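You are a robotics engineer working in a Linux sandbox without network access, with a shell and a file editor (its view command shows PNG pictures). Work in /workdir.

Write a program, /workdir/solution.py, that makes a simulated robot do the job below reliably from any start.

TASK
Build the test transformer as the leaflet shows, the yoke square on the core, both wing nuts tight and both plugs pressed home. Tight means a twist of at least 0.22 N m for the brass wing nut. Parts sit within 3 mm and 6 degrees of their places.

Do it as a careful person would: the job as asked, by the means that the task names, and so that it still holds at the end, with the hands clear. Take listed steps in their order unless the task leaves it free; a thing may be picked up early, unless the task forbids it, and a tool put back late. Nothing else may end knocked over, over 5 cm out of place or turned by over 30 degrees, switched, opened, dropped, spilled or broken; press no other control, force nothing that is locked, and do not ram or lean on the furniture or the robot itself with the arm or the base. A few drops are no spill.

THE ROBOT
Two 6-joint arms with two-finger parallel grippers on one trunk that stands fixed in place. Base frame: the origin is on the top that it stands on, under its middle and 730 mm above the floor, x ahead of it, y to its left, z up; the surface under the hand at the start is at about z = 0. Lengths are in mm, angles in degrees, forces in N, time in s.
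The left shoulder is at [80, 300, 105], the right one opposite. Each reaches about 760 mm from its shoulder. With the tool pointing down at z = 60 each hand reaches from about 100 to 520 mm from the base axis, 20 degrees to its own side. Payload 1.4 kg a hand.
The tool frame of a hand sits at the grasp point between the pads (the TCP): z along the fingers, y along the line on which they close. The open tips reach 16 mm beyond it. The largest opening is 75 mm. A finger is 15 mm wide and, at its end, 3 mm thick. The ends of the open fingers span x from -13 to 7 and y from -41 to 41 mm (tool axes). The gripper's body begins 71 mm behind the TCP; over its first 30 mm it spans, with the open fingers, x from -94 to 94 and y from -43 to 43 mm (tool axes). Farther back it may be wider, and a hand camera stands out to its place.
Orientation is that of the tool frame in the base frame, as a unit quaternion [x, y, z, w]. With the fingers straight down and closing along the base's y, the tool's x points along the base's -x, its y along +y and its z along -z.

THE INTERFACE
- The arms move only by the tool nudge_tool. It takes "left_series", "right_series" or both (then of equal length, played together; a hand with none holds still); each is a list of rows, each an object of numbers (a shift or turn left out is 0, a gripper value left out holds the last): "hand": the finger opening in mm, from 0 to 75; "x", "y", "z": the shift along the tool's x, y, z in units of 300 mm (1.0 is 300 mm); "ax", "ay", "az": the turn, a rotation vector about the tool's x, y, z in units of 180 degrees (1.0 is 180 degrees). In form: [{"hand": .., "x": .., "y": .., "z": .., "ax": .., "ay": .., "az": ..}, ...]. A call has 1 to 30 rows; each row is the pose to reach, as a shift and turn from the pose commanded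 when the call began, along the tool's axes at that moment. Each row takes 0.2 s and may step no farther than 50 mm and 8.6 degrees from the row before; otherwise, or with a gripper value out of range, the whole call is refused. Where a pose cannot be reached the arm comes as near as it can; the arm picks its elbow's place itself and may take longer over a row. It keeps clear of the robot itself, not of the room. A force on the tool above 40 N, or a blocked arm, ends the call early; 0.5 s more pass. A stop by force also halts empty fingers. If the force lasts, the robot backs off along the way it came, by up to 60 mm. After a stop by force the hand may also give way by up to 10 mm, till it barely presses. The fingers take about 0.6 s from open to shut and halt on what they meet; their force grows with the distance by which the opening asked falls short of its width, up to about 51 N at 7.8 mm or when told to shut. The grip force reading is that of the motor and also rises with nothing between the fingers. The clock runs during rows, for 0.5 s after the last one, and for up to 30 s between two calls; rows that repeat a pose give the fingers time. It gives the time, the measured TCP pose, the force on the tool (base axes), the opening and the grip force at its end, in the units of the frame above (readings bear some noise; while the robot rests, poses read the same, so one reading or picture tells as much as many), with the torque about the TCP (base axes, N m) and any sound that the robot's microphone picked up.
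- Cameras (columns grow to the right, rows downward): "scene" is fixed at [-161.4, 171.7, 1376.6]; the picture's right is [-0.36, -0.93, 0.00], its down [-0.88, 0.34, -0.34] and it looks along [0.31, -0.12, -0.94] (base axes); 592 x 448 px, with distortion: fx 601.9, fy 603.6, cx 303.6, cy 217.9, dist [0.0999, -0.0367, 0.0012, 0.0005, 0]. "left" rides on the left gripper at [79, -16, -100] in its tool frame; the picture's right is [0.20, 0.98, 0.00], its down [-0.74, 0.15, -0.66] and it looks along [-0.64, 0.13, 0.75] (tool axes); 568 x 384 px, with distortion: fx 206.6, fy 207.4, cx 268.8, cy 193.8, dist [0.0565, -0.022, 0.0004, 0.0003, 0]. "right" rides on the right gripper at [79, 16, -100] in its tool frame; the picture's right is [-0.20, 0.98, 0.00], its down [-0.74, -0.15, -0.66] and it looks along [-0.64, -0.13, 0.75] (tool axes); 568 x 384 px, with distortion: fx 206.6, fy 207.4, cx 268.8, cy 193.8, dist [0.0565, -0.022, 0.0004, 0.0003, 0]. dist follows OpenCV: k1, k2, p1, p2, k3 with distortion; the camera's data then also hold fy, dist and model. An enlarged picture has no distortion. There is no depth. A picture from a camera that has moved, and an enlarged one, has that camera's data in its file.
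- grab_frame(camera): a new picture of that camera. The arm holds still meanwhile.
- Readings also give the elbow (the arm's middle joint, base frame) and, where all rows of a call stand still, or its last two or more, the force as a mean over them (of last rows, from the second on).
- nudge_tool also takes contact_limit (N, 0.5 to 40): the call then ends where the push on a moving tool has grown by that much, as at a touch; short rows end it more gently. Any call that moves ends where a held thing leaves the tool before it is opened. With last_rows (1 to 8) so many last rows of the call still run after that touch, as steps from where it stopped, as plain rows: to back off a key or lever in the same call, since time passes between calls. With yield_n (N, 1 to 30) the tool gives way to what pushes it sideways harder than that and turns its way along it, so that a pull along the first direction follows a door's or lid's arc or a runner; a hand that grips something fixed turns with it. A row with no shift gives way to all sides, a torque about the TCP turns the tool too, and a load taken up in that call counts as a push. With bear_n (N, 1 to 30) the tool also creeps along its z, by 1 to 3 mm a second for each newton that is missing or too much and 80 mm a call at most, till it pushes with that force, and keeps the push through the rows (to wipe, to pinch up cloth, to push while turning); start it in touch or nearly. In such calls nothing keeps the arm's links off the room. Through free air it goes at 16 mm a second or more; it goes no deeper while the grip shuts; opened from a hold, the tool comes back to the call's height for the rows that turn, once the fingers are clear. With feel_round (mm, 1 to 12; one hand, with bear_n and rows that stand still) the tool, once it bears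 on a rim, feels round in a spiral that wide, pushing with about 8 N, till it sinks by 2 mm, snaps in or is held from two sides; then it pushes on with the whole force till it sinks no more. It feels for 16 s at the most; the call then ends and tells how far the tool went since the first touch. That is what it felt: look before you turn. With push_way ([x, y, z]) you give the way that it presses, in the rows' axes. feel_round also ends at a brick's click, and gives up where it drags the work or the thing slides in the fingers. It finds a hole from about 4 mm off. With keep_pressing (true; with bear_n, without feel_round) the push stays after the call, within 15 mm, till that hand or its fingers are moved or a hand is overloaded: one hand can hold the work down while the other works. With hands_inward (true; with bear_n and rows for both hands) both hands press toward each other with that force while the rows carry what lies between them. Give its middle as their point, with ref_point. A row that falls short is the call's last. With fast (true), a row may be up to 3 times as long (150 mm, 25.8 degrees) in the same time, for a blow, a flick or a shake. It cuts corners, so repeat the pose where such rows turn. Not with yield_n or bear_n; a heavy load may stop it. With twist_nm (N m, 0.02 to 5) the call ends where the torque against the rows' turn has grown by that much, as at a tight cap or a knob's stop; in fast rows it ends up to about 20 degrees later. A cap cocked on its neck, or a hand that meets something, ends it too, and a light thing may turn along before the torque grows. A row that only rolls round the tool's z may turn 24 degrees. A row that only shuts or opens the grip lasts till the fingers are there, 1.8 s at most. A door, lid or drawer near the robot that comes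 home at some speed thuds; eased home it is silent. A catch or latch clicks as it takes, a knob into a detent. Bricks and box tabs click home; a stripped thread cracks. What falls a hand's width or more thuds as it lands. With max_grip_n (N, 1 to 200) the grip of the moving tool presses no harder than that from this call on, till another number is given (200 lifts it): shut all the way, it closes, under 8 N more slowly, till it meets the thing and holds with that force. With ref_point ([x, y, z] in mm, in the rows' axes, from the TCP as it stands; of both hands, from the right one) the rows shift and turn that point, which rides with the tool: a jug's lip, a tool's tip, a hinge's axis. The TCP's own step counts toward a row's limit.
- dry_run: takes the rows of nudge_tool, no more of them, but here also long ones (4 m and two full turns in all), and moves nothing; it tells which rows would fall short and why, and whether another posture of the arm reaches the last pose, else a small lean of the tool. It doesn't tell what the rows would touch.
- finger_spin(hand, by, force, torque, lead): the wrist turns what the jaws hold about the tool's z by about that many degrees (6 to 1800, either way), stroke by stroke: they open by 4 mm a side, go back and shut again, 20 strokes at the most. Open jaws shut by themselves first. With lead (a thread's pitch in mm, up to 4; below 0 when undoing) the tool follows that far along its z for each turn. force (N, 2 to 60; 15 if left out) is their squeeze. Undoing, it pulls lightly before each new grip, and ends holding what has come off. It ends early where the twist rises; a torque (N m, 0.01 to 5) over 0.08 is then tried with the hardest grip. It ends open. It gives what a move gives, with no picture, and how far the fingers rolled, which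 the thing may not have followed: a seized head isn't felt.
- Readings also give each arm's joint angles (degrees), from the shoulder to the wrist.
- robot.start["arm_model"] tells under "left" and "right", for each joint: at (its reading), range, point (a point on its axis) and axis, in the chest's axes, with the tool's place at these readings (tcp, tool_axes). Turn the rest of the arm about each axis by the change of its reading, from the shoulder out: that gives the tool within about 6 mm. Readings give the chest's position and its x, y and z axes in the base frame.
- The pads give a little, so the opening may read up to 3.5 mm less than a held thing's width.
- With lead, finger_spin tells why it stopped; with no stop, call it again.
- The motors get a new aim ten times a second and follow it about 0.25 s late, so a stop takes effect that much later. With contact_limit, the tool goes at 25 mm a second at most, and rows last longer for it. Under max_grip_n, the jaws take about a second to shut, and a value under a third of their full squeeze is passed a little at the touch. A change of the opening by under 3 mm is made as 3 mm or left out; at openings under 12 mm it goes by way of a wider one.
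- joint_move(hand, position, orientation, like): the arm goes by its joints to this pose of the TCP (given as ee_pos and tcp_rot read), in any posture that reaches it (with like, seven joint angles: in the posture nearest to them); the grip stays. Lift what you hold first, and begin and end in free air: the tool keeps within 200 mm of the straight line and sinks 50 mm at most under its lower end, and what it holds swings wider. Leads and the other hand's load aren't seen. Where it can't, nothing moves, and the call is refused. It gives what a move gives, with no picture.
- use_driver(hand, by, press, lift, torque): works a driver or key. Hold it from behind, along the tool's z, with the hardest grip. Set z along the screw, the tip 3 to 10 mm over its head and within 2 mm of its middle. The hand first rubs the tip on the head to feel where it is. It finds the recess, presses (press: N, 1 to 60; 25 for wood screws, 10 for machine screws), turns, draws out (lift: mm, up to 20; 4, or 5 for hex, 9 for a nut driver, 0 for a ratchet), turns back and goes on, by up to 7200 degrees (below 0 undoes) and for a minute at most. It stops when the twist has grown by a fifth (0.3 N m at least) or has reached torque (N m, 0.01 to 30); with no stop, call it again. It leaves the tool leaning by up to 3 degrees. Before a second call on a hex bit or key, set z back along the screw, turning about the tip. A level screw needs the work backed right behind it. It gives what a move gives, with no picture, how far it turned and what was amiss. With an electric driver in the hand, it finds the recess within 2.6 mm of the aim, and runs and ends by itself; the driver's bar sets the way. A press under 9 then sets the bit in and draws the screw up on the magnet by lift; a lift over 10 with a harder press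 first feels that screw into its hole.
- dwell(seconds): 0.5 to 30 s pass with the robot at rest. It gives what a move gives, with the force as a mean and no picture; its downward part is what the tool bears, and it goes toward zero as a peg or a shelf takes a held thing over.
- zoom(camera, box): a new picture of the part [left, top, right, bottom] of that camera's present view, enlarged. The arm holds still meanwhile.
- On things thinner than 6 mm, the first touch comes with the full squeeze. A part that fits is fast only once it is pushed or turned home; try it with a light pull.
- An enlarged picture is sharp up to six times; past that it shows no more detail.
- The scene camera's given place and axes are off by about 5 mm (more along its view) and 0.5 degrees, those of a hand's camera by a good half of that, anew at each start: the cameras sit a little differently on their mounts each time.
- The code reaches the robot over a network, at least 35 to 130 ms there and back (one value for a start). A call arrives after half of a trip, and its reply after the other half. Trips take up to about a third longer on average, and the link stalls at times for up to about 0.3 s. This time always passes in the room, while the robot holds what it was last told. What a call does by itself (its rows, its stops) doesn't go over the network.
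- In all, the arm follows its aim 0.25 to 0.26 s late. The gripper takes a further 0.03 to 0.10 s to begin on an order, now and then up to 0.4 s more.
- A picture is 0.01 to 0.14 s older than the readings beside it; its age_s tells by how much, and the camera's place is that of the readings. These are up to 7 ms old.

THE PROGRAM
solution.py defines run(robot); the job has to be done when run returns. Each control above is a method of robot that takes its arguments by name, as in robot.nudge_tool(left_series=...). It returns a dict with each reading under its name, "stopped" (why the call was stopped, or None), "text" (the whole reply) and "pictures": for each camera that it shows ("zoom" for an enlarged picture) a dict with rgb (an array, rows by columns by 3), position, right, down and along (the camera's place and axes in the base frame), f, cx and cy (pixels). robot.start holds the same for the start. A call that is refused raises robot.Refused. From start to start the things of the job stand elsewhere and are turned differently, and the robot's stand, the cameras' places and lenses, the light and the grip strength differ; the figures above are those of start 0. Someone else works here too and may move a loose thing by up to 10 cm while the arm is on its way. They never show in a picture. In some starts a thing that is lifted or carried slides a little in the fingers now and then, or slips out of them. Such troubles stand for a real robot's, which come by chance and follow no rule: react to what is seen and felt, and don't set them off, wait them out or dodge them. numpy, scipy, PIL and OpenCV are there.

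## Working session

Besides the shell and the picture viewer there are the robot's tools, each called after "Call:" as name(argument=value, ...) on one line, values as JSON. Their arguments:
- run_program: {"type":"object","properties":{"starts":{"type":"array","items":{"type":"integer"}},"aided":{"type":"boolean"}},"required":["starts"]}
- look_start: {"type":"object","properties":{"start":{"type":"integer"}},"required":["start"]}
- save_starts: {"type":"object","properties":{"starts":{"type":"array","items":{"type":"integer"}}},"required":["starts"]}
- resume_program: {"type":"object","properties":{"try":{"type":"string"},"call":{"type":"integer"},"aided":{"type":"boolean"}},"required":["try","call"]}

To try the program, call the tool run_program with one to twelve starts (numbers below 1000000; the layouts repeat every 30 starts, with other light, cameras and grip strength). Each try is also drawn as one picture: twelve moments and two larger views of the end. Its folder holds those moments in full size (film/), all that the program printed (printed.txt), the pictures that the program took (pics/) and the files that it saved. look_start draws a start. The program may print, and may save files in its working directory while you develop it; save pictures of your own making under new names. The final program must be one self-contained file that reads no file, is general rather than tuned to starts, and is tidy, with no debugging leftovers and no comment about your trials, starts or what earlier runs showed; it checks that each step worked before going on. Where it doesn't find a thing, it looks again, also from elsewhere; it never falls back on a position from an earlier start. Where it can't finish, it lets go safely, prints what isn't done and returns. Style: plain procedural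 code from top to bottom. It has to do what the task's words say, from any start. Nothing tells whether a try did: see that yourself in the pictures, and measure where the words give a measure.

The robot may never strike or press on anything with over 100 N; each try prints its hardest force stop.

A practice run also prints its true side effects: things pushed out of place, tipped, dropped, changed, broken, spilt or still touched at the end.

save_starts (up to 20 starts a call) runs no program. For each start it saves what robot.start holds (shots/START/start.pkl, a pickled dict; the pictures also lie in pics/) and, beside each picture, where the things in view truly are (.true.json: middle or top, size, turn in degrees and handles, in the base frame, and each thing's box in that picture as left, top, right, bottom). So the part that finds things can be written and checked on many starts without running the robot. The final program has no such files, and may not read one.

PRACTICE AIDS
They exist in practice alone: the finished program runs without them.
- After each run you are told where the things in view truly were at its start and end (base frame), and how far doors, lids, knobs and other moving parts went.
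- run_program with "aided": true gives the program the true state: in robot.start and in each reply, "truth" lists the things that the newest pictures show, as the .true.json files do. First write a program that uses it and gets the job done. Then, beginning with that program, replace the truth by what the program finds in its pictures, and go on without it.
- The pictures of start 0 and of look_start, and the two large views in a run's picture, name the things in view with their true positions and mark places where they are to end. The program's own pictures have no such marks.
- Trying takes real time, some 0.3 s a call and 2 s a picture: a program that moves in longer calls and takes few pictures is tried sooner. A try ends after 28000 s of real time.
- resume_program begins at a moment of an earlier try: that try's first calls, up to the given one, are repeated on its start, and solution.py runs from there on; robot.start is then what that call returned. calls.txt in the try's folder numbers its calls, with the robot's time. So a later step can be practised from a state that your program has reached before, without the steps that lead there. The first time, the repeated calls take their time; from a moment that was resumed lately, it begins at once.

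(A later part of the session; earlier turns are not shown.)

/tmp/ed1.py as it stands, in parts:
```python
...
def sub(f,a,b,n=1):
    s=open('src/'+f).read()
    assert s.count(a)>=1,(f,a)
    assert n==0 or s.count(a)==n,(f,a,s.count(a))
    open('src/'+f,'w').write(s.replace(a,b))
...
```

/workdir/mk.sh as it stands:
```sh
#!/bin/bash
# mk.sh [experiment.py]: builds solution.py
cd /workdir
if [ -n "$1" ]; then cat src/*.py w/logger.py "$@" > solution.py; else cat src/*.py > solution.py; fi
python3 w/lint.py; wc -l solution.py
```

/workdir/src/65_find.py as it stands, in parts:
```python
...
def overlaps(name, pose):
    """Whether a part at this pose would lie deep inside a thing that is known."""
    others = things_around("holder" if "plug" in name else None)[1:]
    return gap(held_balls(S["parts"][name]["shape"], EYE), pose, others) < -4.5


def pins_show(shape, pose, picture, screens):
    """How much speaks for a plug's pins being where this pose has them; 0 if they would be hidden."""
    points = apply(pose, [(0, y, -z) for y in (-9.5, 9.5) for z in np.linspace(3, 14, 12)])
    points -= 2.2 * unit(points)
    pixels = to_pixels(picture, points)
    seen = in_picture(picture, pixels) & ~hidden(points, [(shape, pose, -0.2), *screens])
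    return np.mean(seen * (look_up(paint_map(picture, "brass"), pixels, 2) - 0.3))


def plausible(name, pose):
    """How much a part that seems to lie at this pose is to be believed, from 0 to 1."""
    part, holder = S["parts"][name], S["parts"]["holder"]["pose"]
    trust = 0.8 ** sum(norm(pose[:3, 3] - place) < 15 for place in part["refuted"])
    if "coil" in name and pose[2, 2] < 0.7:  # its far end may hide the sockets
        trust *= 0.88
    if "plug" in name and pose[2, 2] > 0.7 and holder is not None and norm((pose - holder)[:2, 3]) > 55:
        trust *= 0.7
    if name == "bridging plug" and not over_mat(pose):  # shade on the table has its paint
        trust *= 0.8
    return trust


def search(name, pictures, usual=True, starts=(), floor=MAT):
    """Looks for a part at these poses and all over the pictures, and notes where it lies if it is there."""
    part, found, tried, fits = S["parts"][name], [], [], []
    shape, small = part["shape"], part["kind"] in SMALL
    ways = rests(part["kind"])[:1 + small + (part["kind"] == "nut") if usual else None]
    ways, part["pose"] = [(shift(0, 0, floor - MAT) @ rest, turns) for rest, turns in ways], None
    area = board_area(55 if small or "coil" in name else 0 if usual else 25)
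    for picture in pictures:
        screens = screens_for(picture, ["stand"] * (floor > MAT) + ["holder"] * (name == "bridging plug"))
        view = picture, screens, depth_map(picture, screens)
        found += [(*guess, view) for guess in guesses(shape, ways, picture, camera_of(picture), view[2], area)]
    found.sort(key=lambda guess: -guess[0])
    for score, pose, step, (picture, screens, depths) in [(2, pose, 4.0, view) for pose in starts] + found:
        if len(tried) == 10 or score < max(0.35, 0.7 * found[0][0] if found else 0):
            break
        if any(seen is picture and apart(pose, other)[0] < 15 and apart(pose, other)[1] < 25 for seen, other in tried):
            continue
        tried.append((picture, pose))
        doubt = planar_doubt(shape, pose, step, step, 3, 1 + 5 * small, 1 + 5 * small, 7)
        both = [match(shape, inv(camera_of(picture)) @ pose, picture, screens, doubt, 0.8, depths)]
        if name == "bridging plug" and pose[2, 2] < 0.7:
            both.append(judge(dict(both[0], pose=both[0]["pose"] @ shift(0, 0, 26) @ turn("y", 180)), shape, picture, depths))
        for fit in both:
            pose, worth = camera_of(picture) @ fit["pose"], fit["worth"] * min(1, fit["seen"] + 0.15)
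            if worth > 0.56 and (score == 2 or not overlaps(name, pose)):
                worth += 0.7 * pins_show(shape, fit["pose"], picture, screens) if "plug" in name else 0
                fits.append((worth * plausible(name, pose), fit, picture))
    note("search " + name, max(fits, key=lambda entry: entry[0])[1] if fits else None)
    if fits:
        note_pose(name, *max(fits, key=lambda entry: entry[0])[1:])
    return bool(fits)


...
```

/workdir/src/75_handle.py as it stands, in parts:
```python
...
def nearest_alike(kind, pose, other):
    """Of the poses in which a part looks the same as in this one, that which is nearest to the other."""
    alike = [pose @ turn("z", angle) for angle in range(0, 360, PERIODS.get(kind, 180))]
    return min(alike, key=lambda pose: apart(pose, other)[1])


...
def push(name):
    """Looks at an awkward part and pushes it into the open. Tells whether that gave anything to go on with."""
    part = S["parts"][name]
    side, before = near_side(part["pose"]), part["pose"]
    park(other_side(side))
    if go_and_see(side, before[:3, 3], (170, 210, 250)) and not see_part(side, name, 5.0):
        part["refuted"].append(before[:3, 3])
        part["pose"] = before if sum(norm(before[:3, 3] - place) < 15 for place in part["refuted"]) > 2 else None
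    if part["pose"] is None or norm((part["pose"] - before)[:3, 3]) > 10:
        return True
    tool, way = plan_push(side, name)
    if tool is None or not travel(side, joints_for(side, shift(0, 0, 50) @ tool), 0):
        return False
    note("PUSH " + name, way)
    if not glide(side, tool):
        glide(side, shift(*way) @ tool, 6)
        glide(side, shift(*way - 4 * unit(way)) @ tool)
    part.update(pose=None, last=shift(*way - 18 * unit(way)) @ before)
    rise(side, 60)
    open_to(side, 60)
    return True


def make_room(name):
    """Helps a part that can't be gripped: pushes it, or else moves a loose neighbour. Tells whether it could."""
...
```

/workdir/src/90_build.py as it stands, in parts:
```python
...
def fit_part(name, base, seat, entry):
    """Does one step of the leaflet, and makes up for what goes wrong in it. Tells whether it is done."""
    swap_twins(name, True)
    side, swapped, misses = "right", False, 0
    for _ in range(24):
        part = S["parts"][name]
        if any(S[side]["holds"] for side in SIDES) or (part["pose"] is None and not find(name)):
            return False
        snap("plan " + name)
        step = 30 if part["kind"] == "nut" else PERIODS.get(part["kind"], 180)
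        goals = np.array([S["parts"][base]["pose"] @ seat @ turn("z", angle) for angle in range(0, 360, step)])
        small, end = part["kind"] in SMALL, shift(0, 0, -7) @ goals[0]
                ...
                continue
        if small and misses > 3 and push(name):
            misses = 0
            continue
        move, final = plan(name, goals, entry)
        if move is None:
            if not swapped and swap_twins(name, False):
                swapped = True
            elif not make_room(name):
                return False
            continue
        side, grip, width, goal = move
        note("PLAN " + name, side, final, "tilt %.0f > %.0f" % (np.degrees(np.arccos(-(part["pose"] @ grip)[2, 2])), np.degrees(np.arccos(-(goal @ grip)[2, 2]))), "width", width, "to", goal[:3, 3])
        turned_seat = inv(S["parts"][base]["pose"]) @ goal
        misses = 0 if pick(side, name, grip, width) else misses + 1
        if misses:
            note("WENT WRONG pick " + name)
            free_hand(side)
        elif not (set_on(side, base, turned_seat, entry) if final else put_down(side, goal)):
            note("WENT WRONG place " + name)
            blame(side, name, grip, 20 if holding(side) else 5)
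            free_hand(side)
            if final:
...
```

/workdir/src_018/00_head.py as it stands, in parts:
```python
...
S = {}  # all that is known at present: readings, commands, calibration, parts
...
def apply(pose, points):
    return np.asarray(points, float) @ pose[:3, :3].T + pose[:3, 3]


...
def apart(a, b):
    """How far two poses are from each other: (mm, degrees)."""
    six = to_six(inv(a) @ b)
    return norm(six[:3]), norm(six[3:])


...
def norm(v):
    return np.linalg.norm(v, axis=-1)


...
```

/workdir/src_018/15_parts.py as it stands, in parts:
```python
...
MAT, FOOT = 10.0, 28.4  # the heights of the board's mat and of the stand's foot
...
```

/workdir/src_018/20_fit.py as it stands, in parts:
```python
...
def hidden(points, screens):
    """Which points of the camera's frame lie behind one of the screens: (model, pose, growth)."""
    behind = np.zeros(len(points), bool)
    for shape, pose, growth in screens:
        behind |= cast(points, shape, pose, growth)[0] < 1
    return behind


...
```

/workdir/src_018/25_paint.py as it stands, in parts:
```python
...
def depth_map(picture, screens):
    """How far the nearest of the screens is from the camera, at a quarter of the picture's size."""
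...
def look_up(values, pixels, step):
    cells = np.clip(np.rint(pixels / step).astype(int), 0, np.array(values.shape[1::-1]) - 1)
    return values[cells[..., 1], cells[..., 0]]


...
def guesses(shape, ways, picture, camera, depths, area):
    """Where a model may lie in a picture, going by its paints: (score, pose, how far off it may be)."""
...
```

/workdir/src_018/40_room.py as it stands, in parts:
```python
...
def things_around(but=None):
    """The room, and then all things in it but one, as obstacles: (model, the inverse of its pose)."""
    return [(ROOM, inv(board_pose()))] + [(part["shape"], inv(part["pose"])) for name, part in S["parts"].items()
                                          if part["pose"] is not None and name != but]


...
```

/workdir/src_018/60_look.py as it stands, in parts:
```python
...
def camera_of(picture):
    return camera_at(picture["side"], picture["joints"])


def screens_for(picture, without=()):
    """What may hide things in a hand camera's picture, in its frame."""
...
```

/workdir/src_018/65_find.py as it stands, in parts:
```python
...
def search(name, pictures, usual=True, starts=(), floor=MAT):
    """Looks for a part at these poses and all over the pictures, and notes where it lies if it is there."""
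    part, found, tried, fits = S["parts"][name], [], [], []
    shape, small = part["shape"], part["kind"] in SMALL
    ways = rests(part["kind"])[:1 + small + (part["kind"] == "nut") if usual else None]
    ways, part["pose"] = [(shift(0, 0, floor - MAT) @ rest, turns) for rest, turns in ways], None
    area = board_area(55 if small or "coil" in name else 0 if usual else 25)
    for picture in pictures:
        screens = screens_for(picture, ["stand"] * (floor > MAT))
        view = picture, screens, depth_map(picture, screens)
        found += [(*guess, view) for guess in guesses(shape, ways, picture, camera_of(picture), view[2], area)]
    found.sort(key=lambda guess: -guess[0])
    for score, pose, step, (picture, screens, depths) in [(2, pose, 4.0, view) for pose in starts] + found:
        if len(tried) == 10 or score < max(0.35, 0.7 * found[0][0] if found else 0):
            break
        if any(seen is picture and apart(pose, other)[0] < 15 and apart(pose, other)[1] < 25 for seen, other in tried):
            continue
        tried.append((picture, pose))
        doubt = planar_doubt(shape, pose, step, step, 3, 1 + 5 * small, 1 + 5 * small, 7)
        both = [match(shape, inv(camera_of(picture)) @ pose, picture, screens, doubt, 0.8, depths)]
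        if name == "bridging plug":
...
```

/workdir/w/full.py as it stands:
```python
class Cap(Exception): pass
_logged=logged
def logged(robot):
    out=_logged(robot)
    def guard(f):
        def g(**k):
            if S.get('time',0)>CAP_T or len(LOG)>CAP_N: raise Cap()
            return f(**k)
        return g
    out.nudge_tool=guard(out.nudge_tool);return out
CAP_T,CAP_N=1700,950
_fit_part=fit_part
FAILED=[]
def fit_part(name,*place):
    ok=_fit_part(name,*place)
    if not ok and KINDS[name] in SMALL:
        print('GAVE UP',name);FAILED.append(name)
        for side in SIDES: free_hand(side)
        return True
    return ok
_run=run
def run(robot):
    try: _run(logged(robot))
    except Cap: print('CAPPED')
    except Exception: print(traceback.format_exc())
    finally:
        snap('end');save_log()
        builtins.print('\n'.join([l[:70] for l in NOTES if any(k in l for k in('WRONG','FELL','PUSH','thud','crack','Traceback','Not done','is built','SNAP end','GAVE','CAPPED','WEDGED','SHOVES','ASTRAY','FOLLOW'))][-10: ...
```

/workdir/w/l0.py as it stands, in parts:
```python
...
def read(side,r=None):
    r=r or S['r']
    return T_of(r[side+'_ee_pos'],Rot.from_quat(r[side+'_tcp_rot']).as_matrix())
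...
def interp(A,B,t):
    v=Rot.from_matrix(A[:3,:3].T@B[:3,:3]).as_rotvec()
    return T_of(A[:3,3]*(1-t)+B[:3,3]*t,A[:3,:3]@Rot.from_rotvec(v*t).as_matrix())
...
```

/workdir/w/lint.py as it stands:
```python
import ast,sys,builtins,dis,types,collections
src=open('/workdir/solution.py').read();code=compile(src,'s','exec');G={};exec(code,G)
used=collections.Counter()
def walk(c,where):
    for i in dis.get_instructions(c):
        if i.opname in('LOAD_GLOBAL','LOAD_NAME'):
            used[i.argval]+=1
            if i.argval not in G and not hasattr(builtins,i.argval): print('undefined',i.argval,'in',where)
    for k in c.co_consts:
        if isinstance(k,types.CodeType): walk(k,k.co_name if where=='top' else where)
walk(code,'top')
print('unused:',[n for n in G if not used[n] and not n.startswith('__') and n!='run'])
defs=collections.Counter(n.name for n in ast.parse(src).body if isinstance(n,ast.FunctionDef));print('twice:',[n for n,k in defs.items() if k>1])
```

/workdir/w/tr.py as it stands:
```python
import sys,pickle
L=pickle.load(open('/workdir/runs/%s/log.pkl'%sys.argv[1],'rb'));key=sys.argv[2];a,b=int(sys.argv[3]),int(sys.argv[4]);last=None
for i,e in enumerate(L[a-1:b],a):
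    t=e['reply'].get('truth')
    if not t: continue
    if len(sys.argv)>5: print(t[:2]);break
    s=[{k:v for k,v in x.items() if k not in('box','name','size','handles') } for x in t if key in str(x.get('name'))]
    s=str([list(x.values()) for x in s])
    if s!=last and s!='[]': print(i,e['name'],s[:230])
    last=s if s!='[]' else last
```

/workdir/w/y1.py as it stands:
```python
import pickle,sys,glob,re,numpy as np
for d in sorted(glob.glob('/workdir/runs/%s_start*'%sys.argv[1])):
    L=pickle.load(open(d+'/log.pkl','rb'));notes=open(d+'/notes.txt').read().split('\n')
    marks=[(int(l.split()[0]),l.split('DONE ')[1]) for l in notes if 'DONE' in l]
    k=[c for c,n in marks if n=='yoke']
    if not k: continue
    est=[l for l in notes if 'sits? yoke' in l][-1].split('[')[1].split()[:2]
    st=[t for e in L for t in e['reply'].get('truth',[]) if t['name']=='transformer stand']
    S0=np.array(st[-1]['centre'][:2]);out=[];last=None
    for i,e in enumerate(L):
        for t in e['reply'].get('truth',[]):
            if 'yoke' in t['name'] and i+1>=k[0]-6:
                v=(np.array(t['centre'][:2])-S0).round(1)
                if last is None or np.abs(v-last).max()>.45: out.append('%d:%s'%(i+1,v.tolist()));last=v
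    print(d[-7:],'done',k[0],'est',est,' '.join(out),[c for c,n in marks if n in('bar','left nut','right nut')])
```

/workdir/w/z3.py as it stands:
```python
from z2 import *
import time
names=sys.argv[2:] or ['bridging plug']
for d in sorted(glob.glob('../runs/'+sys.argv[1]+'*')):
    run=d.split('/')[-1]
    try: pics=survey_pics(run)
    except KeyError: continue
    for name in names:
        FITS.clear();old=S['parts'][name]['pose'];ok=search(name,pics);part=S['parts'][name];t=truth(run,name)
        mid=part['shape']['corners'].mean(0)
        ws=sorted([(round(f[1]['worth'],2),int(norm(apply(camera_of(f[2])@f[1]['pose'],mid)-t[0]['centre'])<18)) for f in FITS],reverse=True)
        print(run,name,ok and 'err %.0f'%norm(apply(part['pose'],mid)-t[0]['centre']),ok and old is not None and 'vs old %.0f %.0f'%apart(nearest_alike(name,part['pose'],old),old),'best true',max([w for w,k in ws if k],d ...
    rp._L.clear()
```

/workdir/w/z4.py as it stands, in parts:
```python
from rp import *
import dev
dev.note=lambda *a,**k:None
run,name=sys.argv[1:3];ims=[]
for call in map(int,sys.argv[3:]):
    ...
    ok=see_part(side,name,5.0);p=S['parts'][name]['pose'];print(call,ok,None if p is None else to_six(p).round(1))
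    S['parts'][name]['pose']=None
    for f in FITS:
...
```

View /workdir/w/a.png

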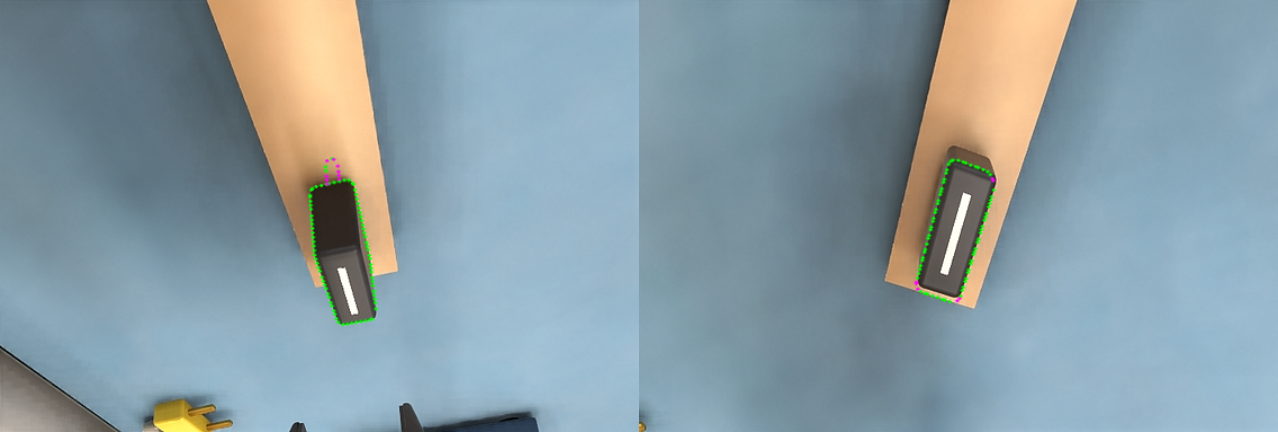

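```bash
cd /workdir; python3 - <<'E'
exec(open('/tmp/ed1.py').read().split('# 1 match')[0])
sub('65_find.py','''        screens = screens_for(picture, ["stand"] * (floor > MAT) + ["holder"] * (name == "bridging plug"))
        view = picture, screens, depth_map(picture, screens)
        found += [(*guess, view) for guess in guesses(shape, ways, picture, camera_of(picture), view[2], area)]
''','''        screens = screens_for(picture, ["stand"] * (floor > MAT))
        view = picture, screens, depth_map(picture, screens)
        known = depth_map(picture, screens_for(picture, ["holder"])) if name == "bridging plug" and floor == MAT else view[2]
        found += [(*guess, view) for guess in guesses(shape, ways, picture, camera_of(picture), known, area)]
''')
sub('65_find.py','''things_around("holder" if "plug" in name else None)[1:]''','''things_around("holder" if "plug" in name and pose[2, 2] > 0.7 else None)[1:]''')
sub('65_find.py','''def pins_show(shape, pose, picture, screens):
    """How much speaks for a plug's pins being where this pose has them; 0 if they would be hidden."""''','''def pins_show(shape, pose, picture, depths):
    """How much speaks for a plug's pins being where this pose has them; 0 unless they would show against the mat."""''')
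sub('65_find.py','''~hidden(points, [(shape, pose, -0.2), *screens])
    return np.mean(seen''','''~hidden(points, [(shape, pose, -0.2)]) & np.isinf(look_up(depths, pixels, 4))
    return np.mean(seen''')
sub('65_find.py','''pins_show(shape, fit["pose"], picture, screens)''','''pins_show(shape, fit["pose"], picture, depths)''')
sub('75_handle.py','''    if part["pose"] is None or norm((part["pose"] - before)[:3, 3]) > 10:''','''    if part["pose"] is None or max(apart(nearest_alike(part["kind"], part["pose"], before), before)) > 12:''')
sub('90_build.py','''    side, swapped, misses = "right", False, 0''','''    side, swapped, misses, doubts = "right", False, 0, 0''')
sub('90_build.py','''            elif not make_room(name):
                return False
            continue''','''            elif not make_room(name):
                if doubts == 2:
                    return False
                doubts += 1
                part = S["parts"][name]
                part.update(pose=None, last=part["pose"])
            continue''')
E
cd w; python3 z4.py 020_start84 'bridging plug' 382 384 | grep -v "^   w 0.[0-5]" | cut -c1-150;  python3 z3.py '020' 'bridging plug' 'lamp plug' | cut -c1-110
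```

```text
before [ 368.6 -196.7   26.3   -0.6   -0.6   -0.2] holder [ 368.4 -236.3   10.3   -0.1    0.1   -0.3]
382 True [ 367.8 -194.3   26.6    0.3   -0.    -0.7]
   w 1.02 met 1.00 like 0.69 seen 0.96 n 63 [ 368. -194.   32.] up [0. 0. 1.] yaw -1  pl 1.00
   w 0.75 met 0.74 like 0.68 seen 0.82 n 34 [ 368. -181.   22.] up [0.01 0.01 1.  ] yaw 178  pl 1.00
   w 0.62 met 0.65 like 0.61 seen 0.80 n 37 [ 370. -174.   29.] up [0.08 1.   0.02] yaw 2 ov pl 1.00
   w 1.03 met 1.00 like 0.73 seen 0.83 n 32 [ 369. -182.   23.] up [-0.02  0.06  1.  ] yaw 2  pl 1.00
before [ 370.6 -197.2   27.2  -90.5   -3.9    3.9] holder [ 368.4 -236.3   10.3   -0.1    0.1   -0.3]
384 True [ 366.7 -193.2   25.4    0.4    1.   179.8]
   w 0.61 met 0.55 like 0.80 seen 0.88 n 58 [ 366. -200.   26.] up [ 0.    1.   -0.04] yaw 180 ov pl 1.00
   w 0.95 met 0.91 like 0.75 seen 1.00 n 46 [ 366. -190.   30.] up [-0.06  0.07  1.  ] yaw -1  pl 1.00
   w 0.61 met 0.67 like 0.57 seen 0.90 n 54 [ 365. -188.   30.] up [ 0.02 -0.   -1.  ] yaw -0 ov pl 1.00
   w 0.99 met 1.00 like 0.64 seen 1.00 n 65 [ 367. -193.   31.] up [0.   0.01 1.  ] yaw 180  pl 1.00
   w 0.61 met 0.63 like 0.61 seen 0.88 n 49 [ 366. -188.   26.] up [0.02 1.   0.02] yaw -0 ov pl 1.00
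020_start101 bridging plug err 6 vs old 0 0 best true 0.99 false 0.76
020_start101 lamp plug err 9 vs old 0 0 best true 0.95 false 0.57
020_start102 bridging plug err 1 vs old 0 0 best true 0.93 false 0
020_start102 lamp plug err 4 vs old 0 0 best true 0.72 false 0.35
020_start103 bridging plug err 1 vs old 0 0 best true 0.89 false 0.49
020_start103 lamp plug err 1 vs old 0 0 best true 1.03 false 0.42
020_start115 bridging plug err 7 vs old 0 0 best true 1.1 false 1.05
020_start115 lamp plug err 8 vs old 0 0 best true 0.88 false 0
020_start118 bridging plug err 12 vs old 0 0 best true 1.07 false 0.45
020_start118 lamp plug err 14 vs old 0 0 best true 0.96 false 0.49
020_start84 bridging plug err 6 vs old 0 0 best true 1.02 false 0.64
020_start84 lamp plug err 5 vs old 0 0 best true 1.1 false 0.42
020_start86 bridging plug err 4 vs old 0 0 best true 1.01 false 0.89
020_start86 lamp plug err 4 vs old 0 0 best true 0.99 false 0.38
020_start90 bridging plug err 17 vs old 0 0 best true 0.84 false 0.73
020_start90 lamp plug err 19 vs old 0 0 best true 0 false 0.84
020_start93 bridging plug err 4 vs old 0 0 best true 1.04 false 0.73
020_start93 lamp plug err 9 vs old 0 0 best true 0.79 false 0.42
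020_start94 bridging plug err 6 vs old 0 0 best true 0.96 false 0.77
020_start94 lamp plug err 7 vs old 0 0 best true 0.78 false 0.41
020_start96 bridging plug err 7 vs old 0 0 best true 0.99 false 0.77
020_start96 lamp plug err 6 vs old 0 0 best true 1.07 false 0.51
020_start97 bridging plug err 10 vs old 2 2 best true 0.86 false 0.66
020_start97 lamp plug err 9 vs old 0 0 best true 0.9 false 0.49
```

```bash
cd /workdir; python3 - <<'E'
exec(open('/tmp/ed1.py').read().split('# 1 match')[0])
sub('65_find.py','''    if "plug" in name and pose[2, 2] > 0.7 and holder is not None and norm((pose - holder)[:2, 3]) > 55:
        trust *= 0.7
''','''    if "plug" in name and pose[2, 2] > 0.7 and holder is not None:  # it only stands in the holder's holes
        trust *= np.interp(norm(apply(holder, [(0, 40, 16), (0, -40, 16)]) - pose[:3, 3]).min(), (5, 15), (1, 0.7))
''')
E
for d in runs/020_*; do echo "== $d"; grep -B3 "WENT WRONG" $d/notes.txt | grep -v "SNAP\|sits\|^--\|WENT\|PLAN\|DONE" | cut -c1-120; done; python3 w/y1.py 020 | cut -c1-120
```

```text
== runs/020_start101
 242  448.5 search left nut met 0.90 like 0.84 seen 1.00 n 104
 242    elsewhere (np.float64(12.923507421358252), np.float64(36.05772901315269))
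== runs/020_start102
== runs/020_start103
 277  517.8 search right nut met 0.77 like 0.88 seen 1.00 n 115
 277    elsewhere (np.float64(14.85087331243362), np.float64(38.26783680046552))
 296  550.6 search right nut met 0.92 like 0.92 seen 1.00 n 128
 296    elsewhere (np.float64(3.024654942946081), np.float64(18.568377735045576))
== runs/020_start115
 202  327.1 search left nut met 0.86 like 0.92 seen 1.00 n 115
 202    elsewhere (np.float64(20.057769907281486), np.float64(39.86708718822177))
== runs/020_start118
 307  579.2 SETTLE right True [-0.18 -0.04  0.13 -0.25  0.1  -0.05]
 309  582.6 search right nut met 0.88 like 0.90 seen 0.89 n 113
 309    elsewhere (np.float64(15.826018899097207), np.float64(36.074967017962535))
== runs/020_start84
 382  756.5 search bridging plug met 0.65 like 0.72 seen 1.00 n 66
 382    elsewhere (np.float64(31.990646030739665), np.float64(90.12572282382091))
== runs/020_start86
 280  509.9 SETTLE right True [-0.01 -0.1   0.17 -0.16  0.06 -0.06]
 282  513.7 search right nut met 0.77 like 0.86 seen 1.00 n 95
 282    elsewhere (np.float64(13.089955855072109), np.float64(39.24736718197051))
 375  703.1 search bridging plug met 1.00 like 0.87 seen 1.00 n 92
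 376  706.9 STOPPED out of reach
 377  707.7 SETTLE right True [ 0.16  0.   -0.01 -0.14 -0.02  0.17]
== runs/020_start90
 246  494.4 search left nut met 0.73 like 0.88 seen 1.00 n 93
 246    elsewhere (np.float64(12.064564056012832), np.float64(37.79400435871093))
== runs/020_start93
 411  762.6 search lamp plug met 0.86 like 0.89 seen 1.00 n 126
 411    elsewhere (np.float64(7.703762733959799), np.float64(17.232700164282928))
== runs/020_start94
 214  411.2 search left nut met 0.81 like 0.91 seen 1.00 n 116
 214    elsewhere (np.float64(19.69167551682748), np.float64(38.10345476474484))
== runs/020_start96
 268  501.7 SETTLE right True [-0.14  0.04 -0.12  0.07  0.19 -0.11]
 270  504.1 search right nut met 0.94 like 0.90 seen 1.00 n 108
 270    elsewhere (np.float64(13.716317995212819), np.float64(36.7963727263591))
== runs/020_start97
 303  593.6 SETTLE right True [ 0.01 -0.04 -0.05 -0.1   0.1   0.  ]
 305  596.2 search right nut met 0.79 like 0.85 seen 1.00 n 99
 305    elsewhere (np.float64(11.59543332664587), np.float64(34.80921773761079))
 382  764.8 search bridging plug met 0.95 like 0.76 seen 1.00 n 111
 382    elsewhere (np.float64(50.94282132348282), np.float64(87.77401023109196))
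 458  879.6 search lamp plug met 0.85 like 0.92 seen 1.00 n 98
 458    elsewhere (np.float64(57.2119274779552), np.float64(7.3413052618159735))
tart101 done 197 est ['-0.04', '-0.62'] 191:[-1.0, 0.0] 192:[0.0, -1.0] 194:[-1.0, -1.0] 225:[0.0, -1.0] 377:[-1.0, -1.0
tart102 done 171 est ['-0.39', '-0.06'] 165:[0.0, -2.0] 166:[-2.0, 0.0] 425:[-1.0, 0.0] 439:[0.0, 0.0] 476:[1.0, 0.0] [1
tart103 done 177 est ['0.36', '-0.75'] 171:[-1.0, 0.0] 172:[0.0, -1.0] [198, 274, 356]
tart115 done 174 est ['-0.31', '-0.25'] 168:[-1.0, -1.0] 169:[0.0, 0.0] 313:[-1.0, 0.0] [199, 282, 361]
tart118 done 197 est ['1.1', '0.34'] 191:[1.0, -2.0] 192:[1.0, 0.0] [221, 305, 386]
start84 done 204 est ['0.85', '-0.'] 198:[-2.0, 0.0] 199:[1.0, 0.0] [226, 302, 380]
start86 done 175 est ['0.11', '-0.48'] 169:[1.0, 0.0] 170:[0.0, 0.0] [197, 278, 358]
start90 done 222 est ['-0.84', '-1.35'] 216:[1.0, -1.0] 217:[-1.0, -1.0] [243, 324, 385]
start93 done 180 est ['0.56', '-0.57'] 174:[1.0, 0.0] 175:[0.0, 1.0] [203, 281, 342]
start94 done 189 est ['-0.64', '0.11'] 183:[1.0, 0.0] 184:[-1.0, 0.0] [211, 292, 369]
start96 done 167 est ['-0.04', '-0.01'] 161:[-1.0, 0.0] 162:[0.0, 0.0] 299:[-1.0, 0.0] 462:[0.0, 0.0] [188, 266, 344]
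start97 done 204 est ['0.83', '0.15'] 198:[0.0, 1.0] 199:[0.0, 0.0] [226, 301, 380]
```

```bash
cd /workdir; awk '$1>=380 && $1<=412' runs/020_start97/notes.txt | cut -c1-130 | grep -v "held\|SNAP"; python3 w/tr.py 020_start97 bridging 370 412 | cut -c1-80; cd w; python3 z4.py 020_start97 'bridging plug' 382 | grep -v "^   w 0.[0-5]" | cut -c1-150
```

```text
 380  760.2 nut on stud met 0.76 like 0.93 seen 0.91 n 157
 380    nut at [ -0.22 -89.68 153.35] axis [-0.    0.01  1.  ] yaw 38
 380  760.2 DONE right nut
 380  760.2 PLAN bridging plug right True tilt 30 > 30 width 13 to [267.1  143.51 119.  ]
 382  764.8 search bridging plug met 0.95 like 0.76 seen 1.00 n 111
 382    elsewhere (np.float64(50.94282132348282), np.float64(87.77401023109196))
 382  764.8 WENT WRONG pick bridging plug
 382  764.8 PLAN bridging plug right False tilt 1 > 0 width 32 to [ 243.68 -111.32   16.5 ]
 384  773.1 search bridging plug met 0.87 like 0.86 seen 1.00 n 119
 386  776.1 see bridging plug met 0.95 like 0.89 seen 1.00 n 188
 387    at part [-0.52  0.06 -0.61 -0.22 -0.01  0.16] 0.6
 388    closed bridging plug 31.1 of 32
 390    moved in hand [-0.  -0.2 -0.5  0.   0.1 -0.1]
 392    moved in hand [-0.1 -0.   0.1  0.  -0.1  0.1]
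 393    borne 1.0 [-0.59  0.2   2.6   0.06  0.02 -0.05]
 396  792.1 PLAN bridging plug left True tilt 20 > 70 width 32 to [267.1  143.51 119.  ]
 398  799.7 SETTLE left True [ 0.04  0.04 -0.09 -0.01 -0.12  0.05]
 400  804.8 search bridging plug met 0.99 like 0.86 seen 1.00 n 94
 402  808.8 see bridging plug met 0.98 like 0.84 seen 1.00 n 160
 403  810.5 makes up for [-0.88 -0.75  1.05]
 404    at part [-0.5  -0.23 -0.53  0.14  0.25 -0.09] 0.7
 405    closed bridging plug 31.1 of 32
 407    moved in hand [-0.5  0.1 -0.5  0.2  0.7 -0. ]
 409    moved in hand [ 0.5 -0.1 -0.6 -0.  -0.1 -0. ]
 410  821.6 stand met 0.82 like 0.56 seen 0.39 n 253
 411  821.6 pair bridging plug met 0.98 like 0.77 seen 0.94 n 94
 411  821.6 pair red coil met 0.93 like 0.74 seen 0.20 n 138
 411    dab 0 miss [ 0.17  1.57 19.43  0.02  0.3  -0.5 ] height 19.4 entry 8
370 nudge_tool [[[361.0, -184.0, 17.0], -81.0, 90, [10.0, 23.0]]]
389 nudge_tool [[[362.0, -183.0, 60.0], -81.0, 90, [53.0, 66.0]]]
391 nudge_tool [[[230.0, -112.0, 71.0], 60.0, 89, [64.0, 78.0]]]
393 nudge_tool [[[230.0, -112.0, 17.0], 60.0, 90, [10.0, 23.0]]]
405 nudge_tool [[[231.0, -111.0, 17.0], 59.0, 90, [10.0, 23.0]]]
406 nudge_tool [[[231.0, -111.0, 58.0], 59.0, 90, [52.0, 65.0]]]
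408 nudge_tool [[[260.0, 143.0, 143.0], -90.0, 0, [122.0, 163.0]]]
412 nudge_tool [[[259.0, 141.0, 131.0], -90.0, 2, [110.0, 152.0]]]
before [ 348.1 -184.6   25.9   -0.6    1.6   13.1] holder [ 328.6 -227.8   10.3    0.     0.2    0.1]
382 True [ 364.9 -183.3   16.    -7.    89.1    7.3]
   w 0.99 met 0.95 like 0.76 seen 1.00 n 111 [ 370. -182.   16.] up [-1.    0.    0.01] yaw 19  pl 1.00
   w 0.71 met 0.73 like 0.62 seen 1.00 n 116 [ 371. -191.   25.] up [-0.03  1.    0.06] yaw 97  pl 1.00
   w 0.88 met 0.84 like 0.75 seen 1.00 n 112 [ 371. -182.   15.] up [-1.    0.03 -0.  ] yaw 105  pl 1.00
```

View /workdir/w/a.png

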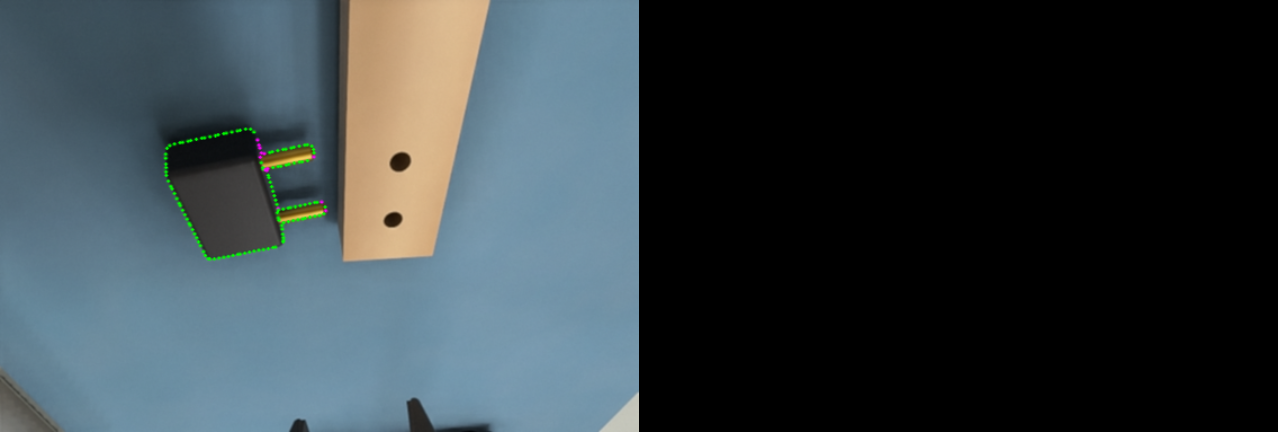

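```bash
cd /workdir; python3 w/tr.py 020_start97 bridging 1 380 | cut -c1-80;python3 w/tr.py 015_start7 bridging 1 400 | cut -c1-80 | head; grep "PLAN\|PUSH" runs/020_start97/notes.txt | head -12| cut -c1-100; cd w;  python3 z3.py '020_start97'; python3 z3.py '015_start7';python3 z3.py '020_start84'; python3 z3.py '018_start54'
```

```text
1 nudge_tool [[[340.0, -187.0, 31.0], -77.0, 3, [10.0, 52.0]]]
56 nudge_tool [[[340.0, -187.0, 31.0], -78.0, 3, [10.0, 52.0]]]
85 nudge_tool [[[340.0, -187.0, 31.0], -79.0, 4, [10.0, 52.0]]]
87 nudge_tool [[[361.0, -184.0, 17.0], -81.0, 90, [10.0, 23.0]]]
1 zoom [[[340.0, -187.0, 31.0], -77.0, 3, [10.0, 52.0]]]
52 nudge_tool [[[340.0, -187.0, 31.0], -78.0, 3, [10.0, 52.0]]]
79 nudge_tool [[[340.0, -187.0, 31.0], -78.0, 4, [10.0, 52.0]]]
85 nudge_tool [[[340.0, -187.0, 31.0], -79.0, 4, [10.0, 52.0]]]
86 nudge_tool [[[341.0, -187.0, 31.0], -80.0, 6, [10.0, 52.0]]]
87 nudge_tool [[[341.0, -187.0, 31.0], -82.0, 9, [9.0, 52.0]]]
97 nudge_tool [[[342.0, -187.0, 31.0], -82.0, 10, [9.0, 52.0]]]
98 nudge_tool [[[361.0, -184.0, 17.0], -82.0, 90, [10.0, 23.0]]]
400 nudge_tool [[[360.0, -185.0, 61.0], -82.0, 90, [54.0, 67.0]]]
  49   70.4 PLAN left spacer left True tilt 15 > 15 width 48 to [303.64 143.7   54.  ]
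  69  127.5 PLAN right spacer right True tilt 30 > 30 width 48 to [304.67  58.73  54.  ]
  91  166.4 PLAN red coil left False tilt 0 > 0 width 56 to [322.54 276.57  10.  ]
 107  217.6 PLAN red coil left True tilt 35 > 35 width 56 to [304.81 143.61  62.  ]
 126  241.6 PLAN blue coil right False tilt 0 > 0 width 56 to [415.79 -99.62  10.  ]
 141  284.3 PLAN blue coil right True tilt 30 > 30 width 56 to [304.61  59.68  62.  ]
 161  314.3 PLAN plate left True tilt 10 > 10 width 48 to [304.27 101.66 112.  ]
 184  349.7 PLAN yoke left True tilt 15 > 15 width 26 to [304.41 101.6  120.  ]
 204  383.2 PLAN bar left True tilt 25 > 25 width 22 to [303.67 101.43 146.  ]
 226  423.6 PLAN left nut right False tilt 10 > 61 width 11 to [ 239.16 -108.76   15.74]
 243  453.8 PLAN left nut left True tilt 20 > 20 width 34 to [303.24 191.43 160.5 ]
 301  588.5 PLAN right nut right False tilt 7 > 61 width 11 to [ 239.06 -108.71   15.74]
020_start97 bridging plug err 10 vs old 2 2 best true 0.86 false 0.66
015_start7 bridging plug err 10 vs old 0 0 best true 0.88 false 0.6
020_start84 bridging plug err 6 vs old 0 0 best true 1.02 false 0.64
018_start54 bridging plug err 4 vs old 228 177 best true 1.01 false 0.64
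```

```bash
cd /workdir/w; (timeout 280 python3 smoke.py 24 2>&1 | tail -4 | cut -c1-200) & (timeout 280 python3 smoke.py 10 2>&1 | tail -4| cut -c1-200); wait; cd ..; ./mk.sh w/full.py
```

```text
10 31s sim 388 
24 60s sim 387 
unused: []
twice: ['fit_part', 'run', 'logged']
2443 solution.py
```

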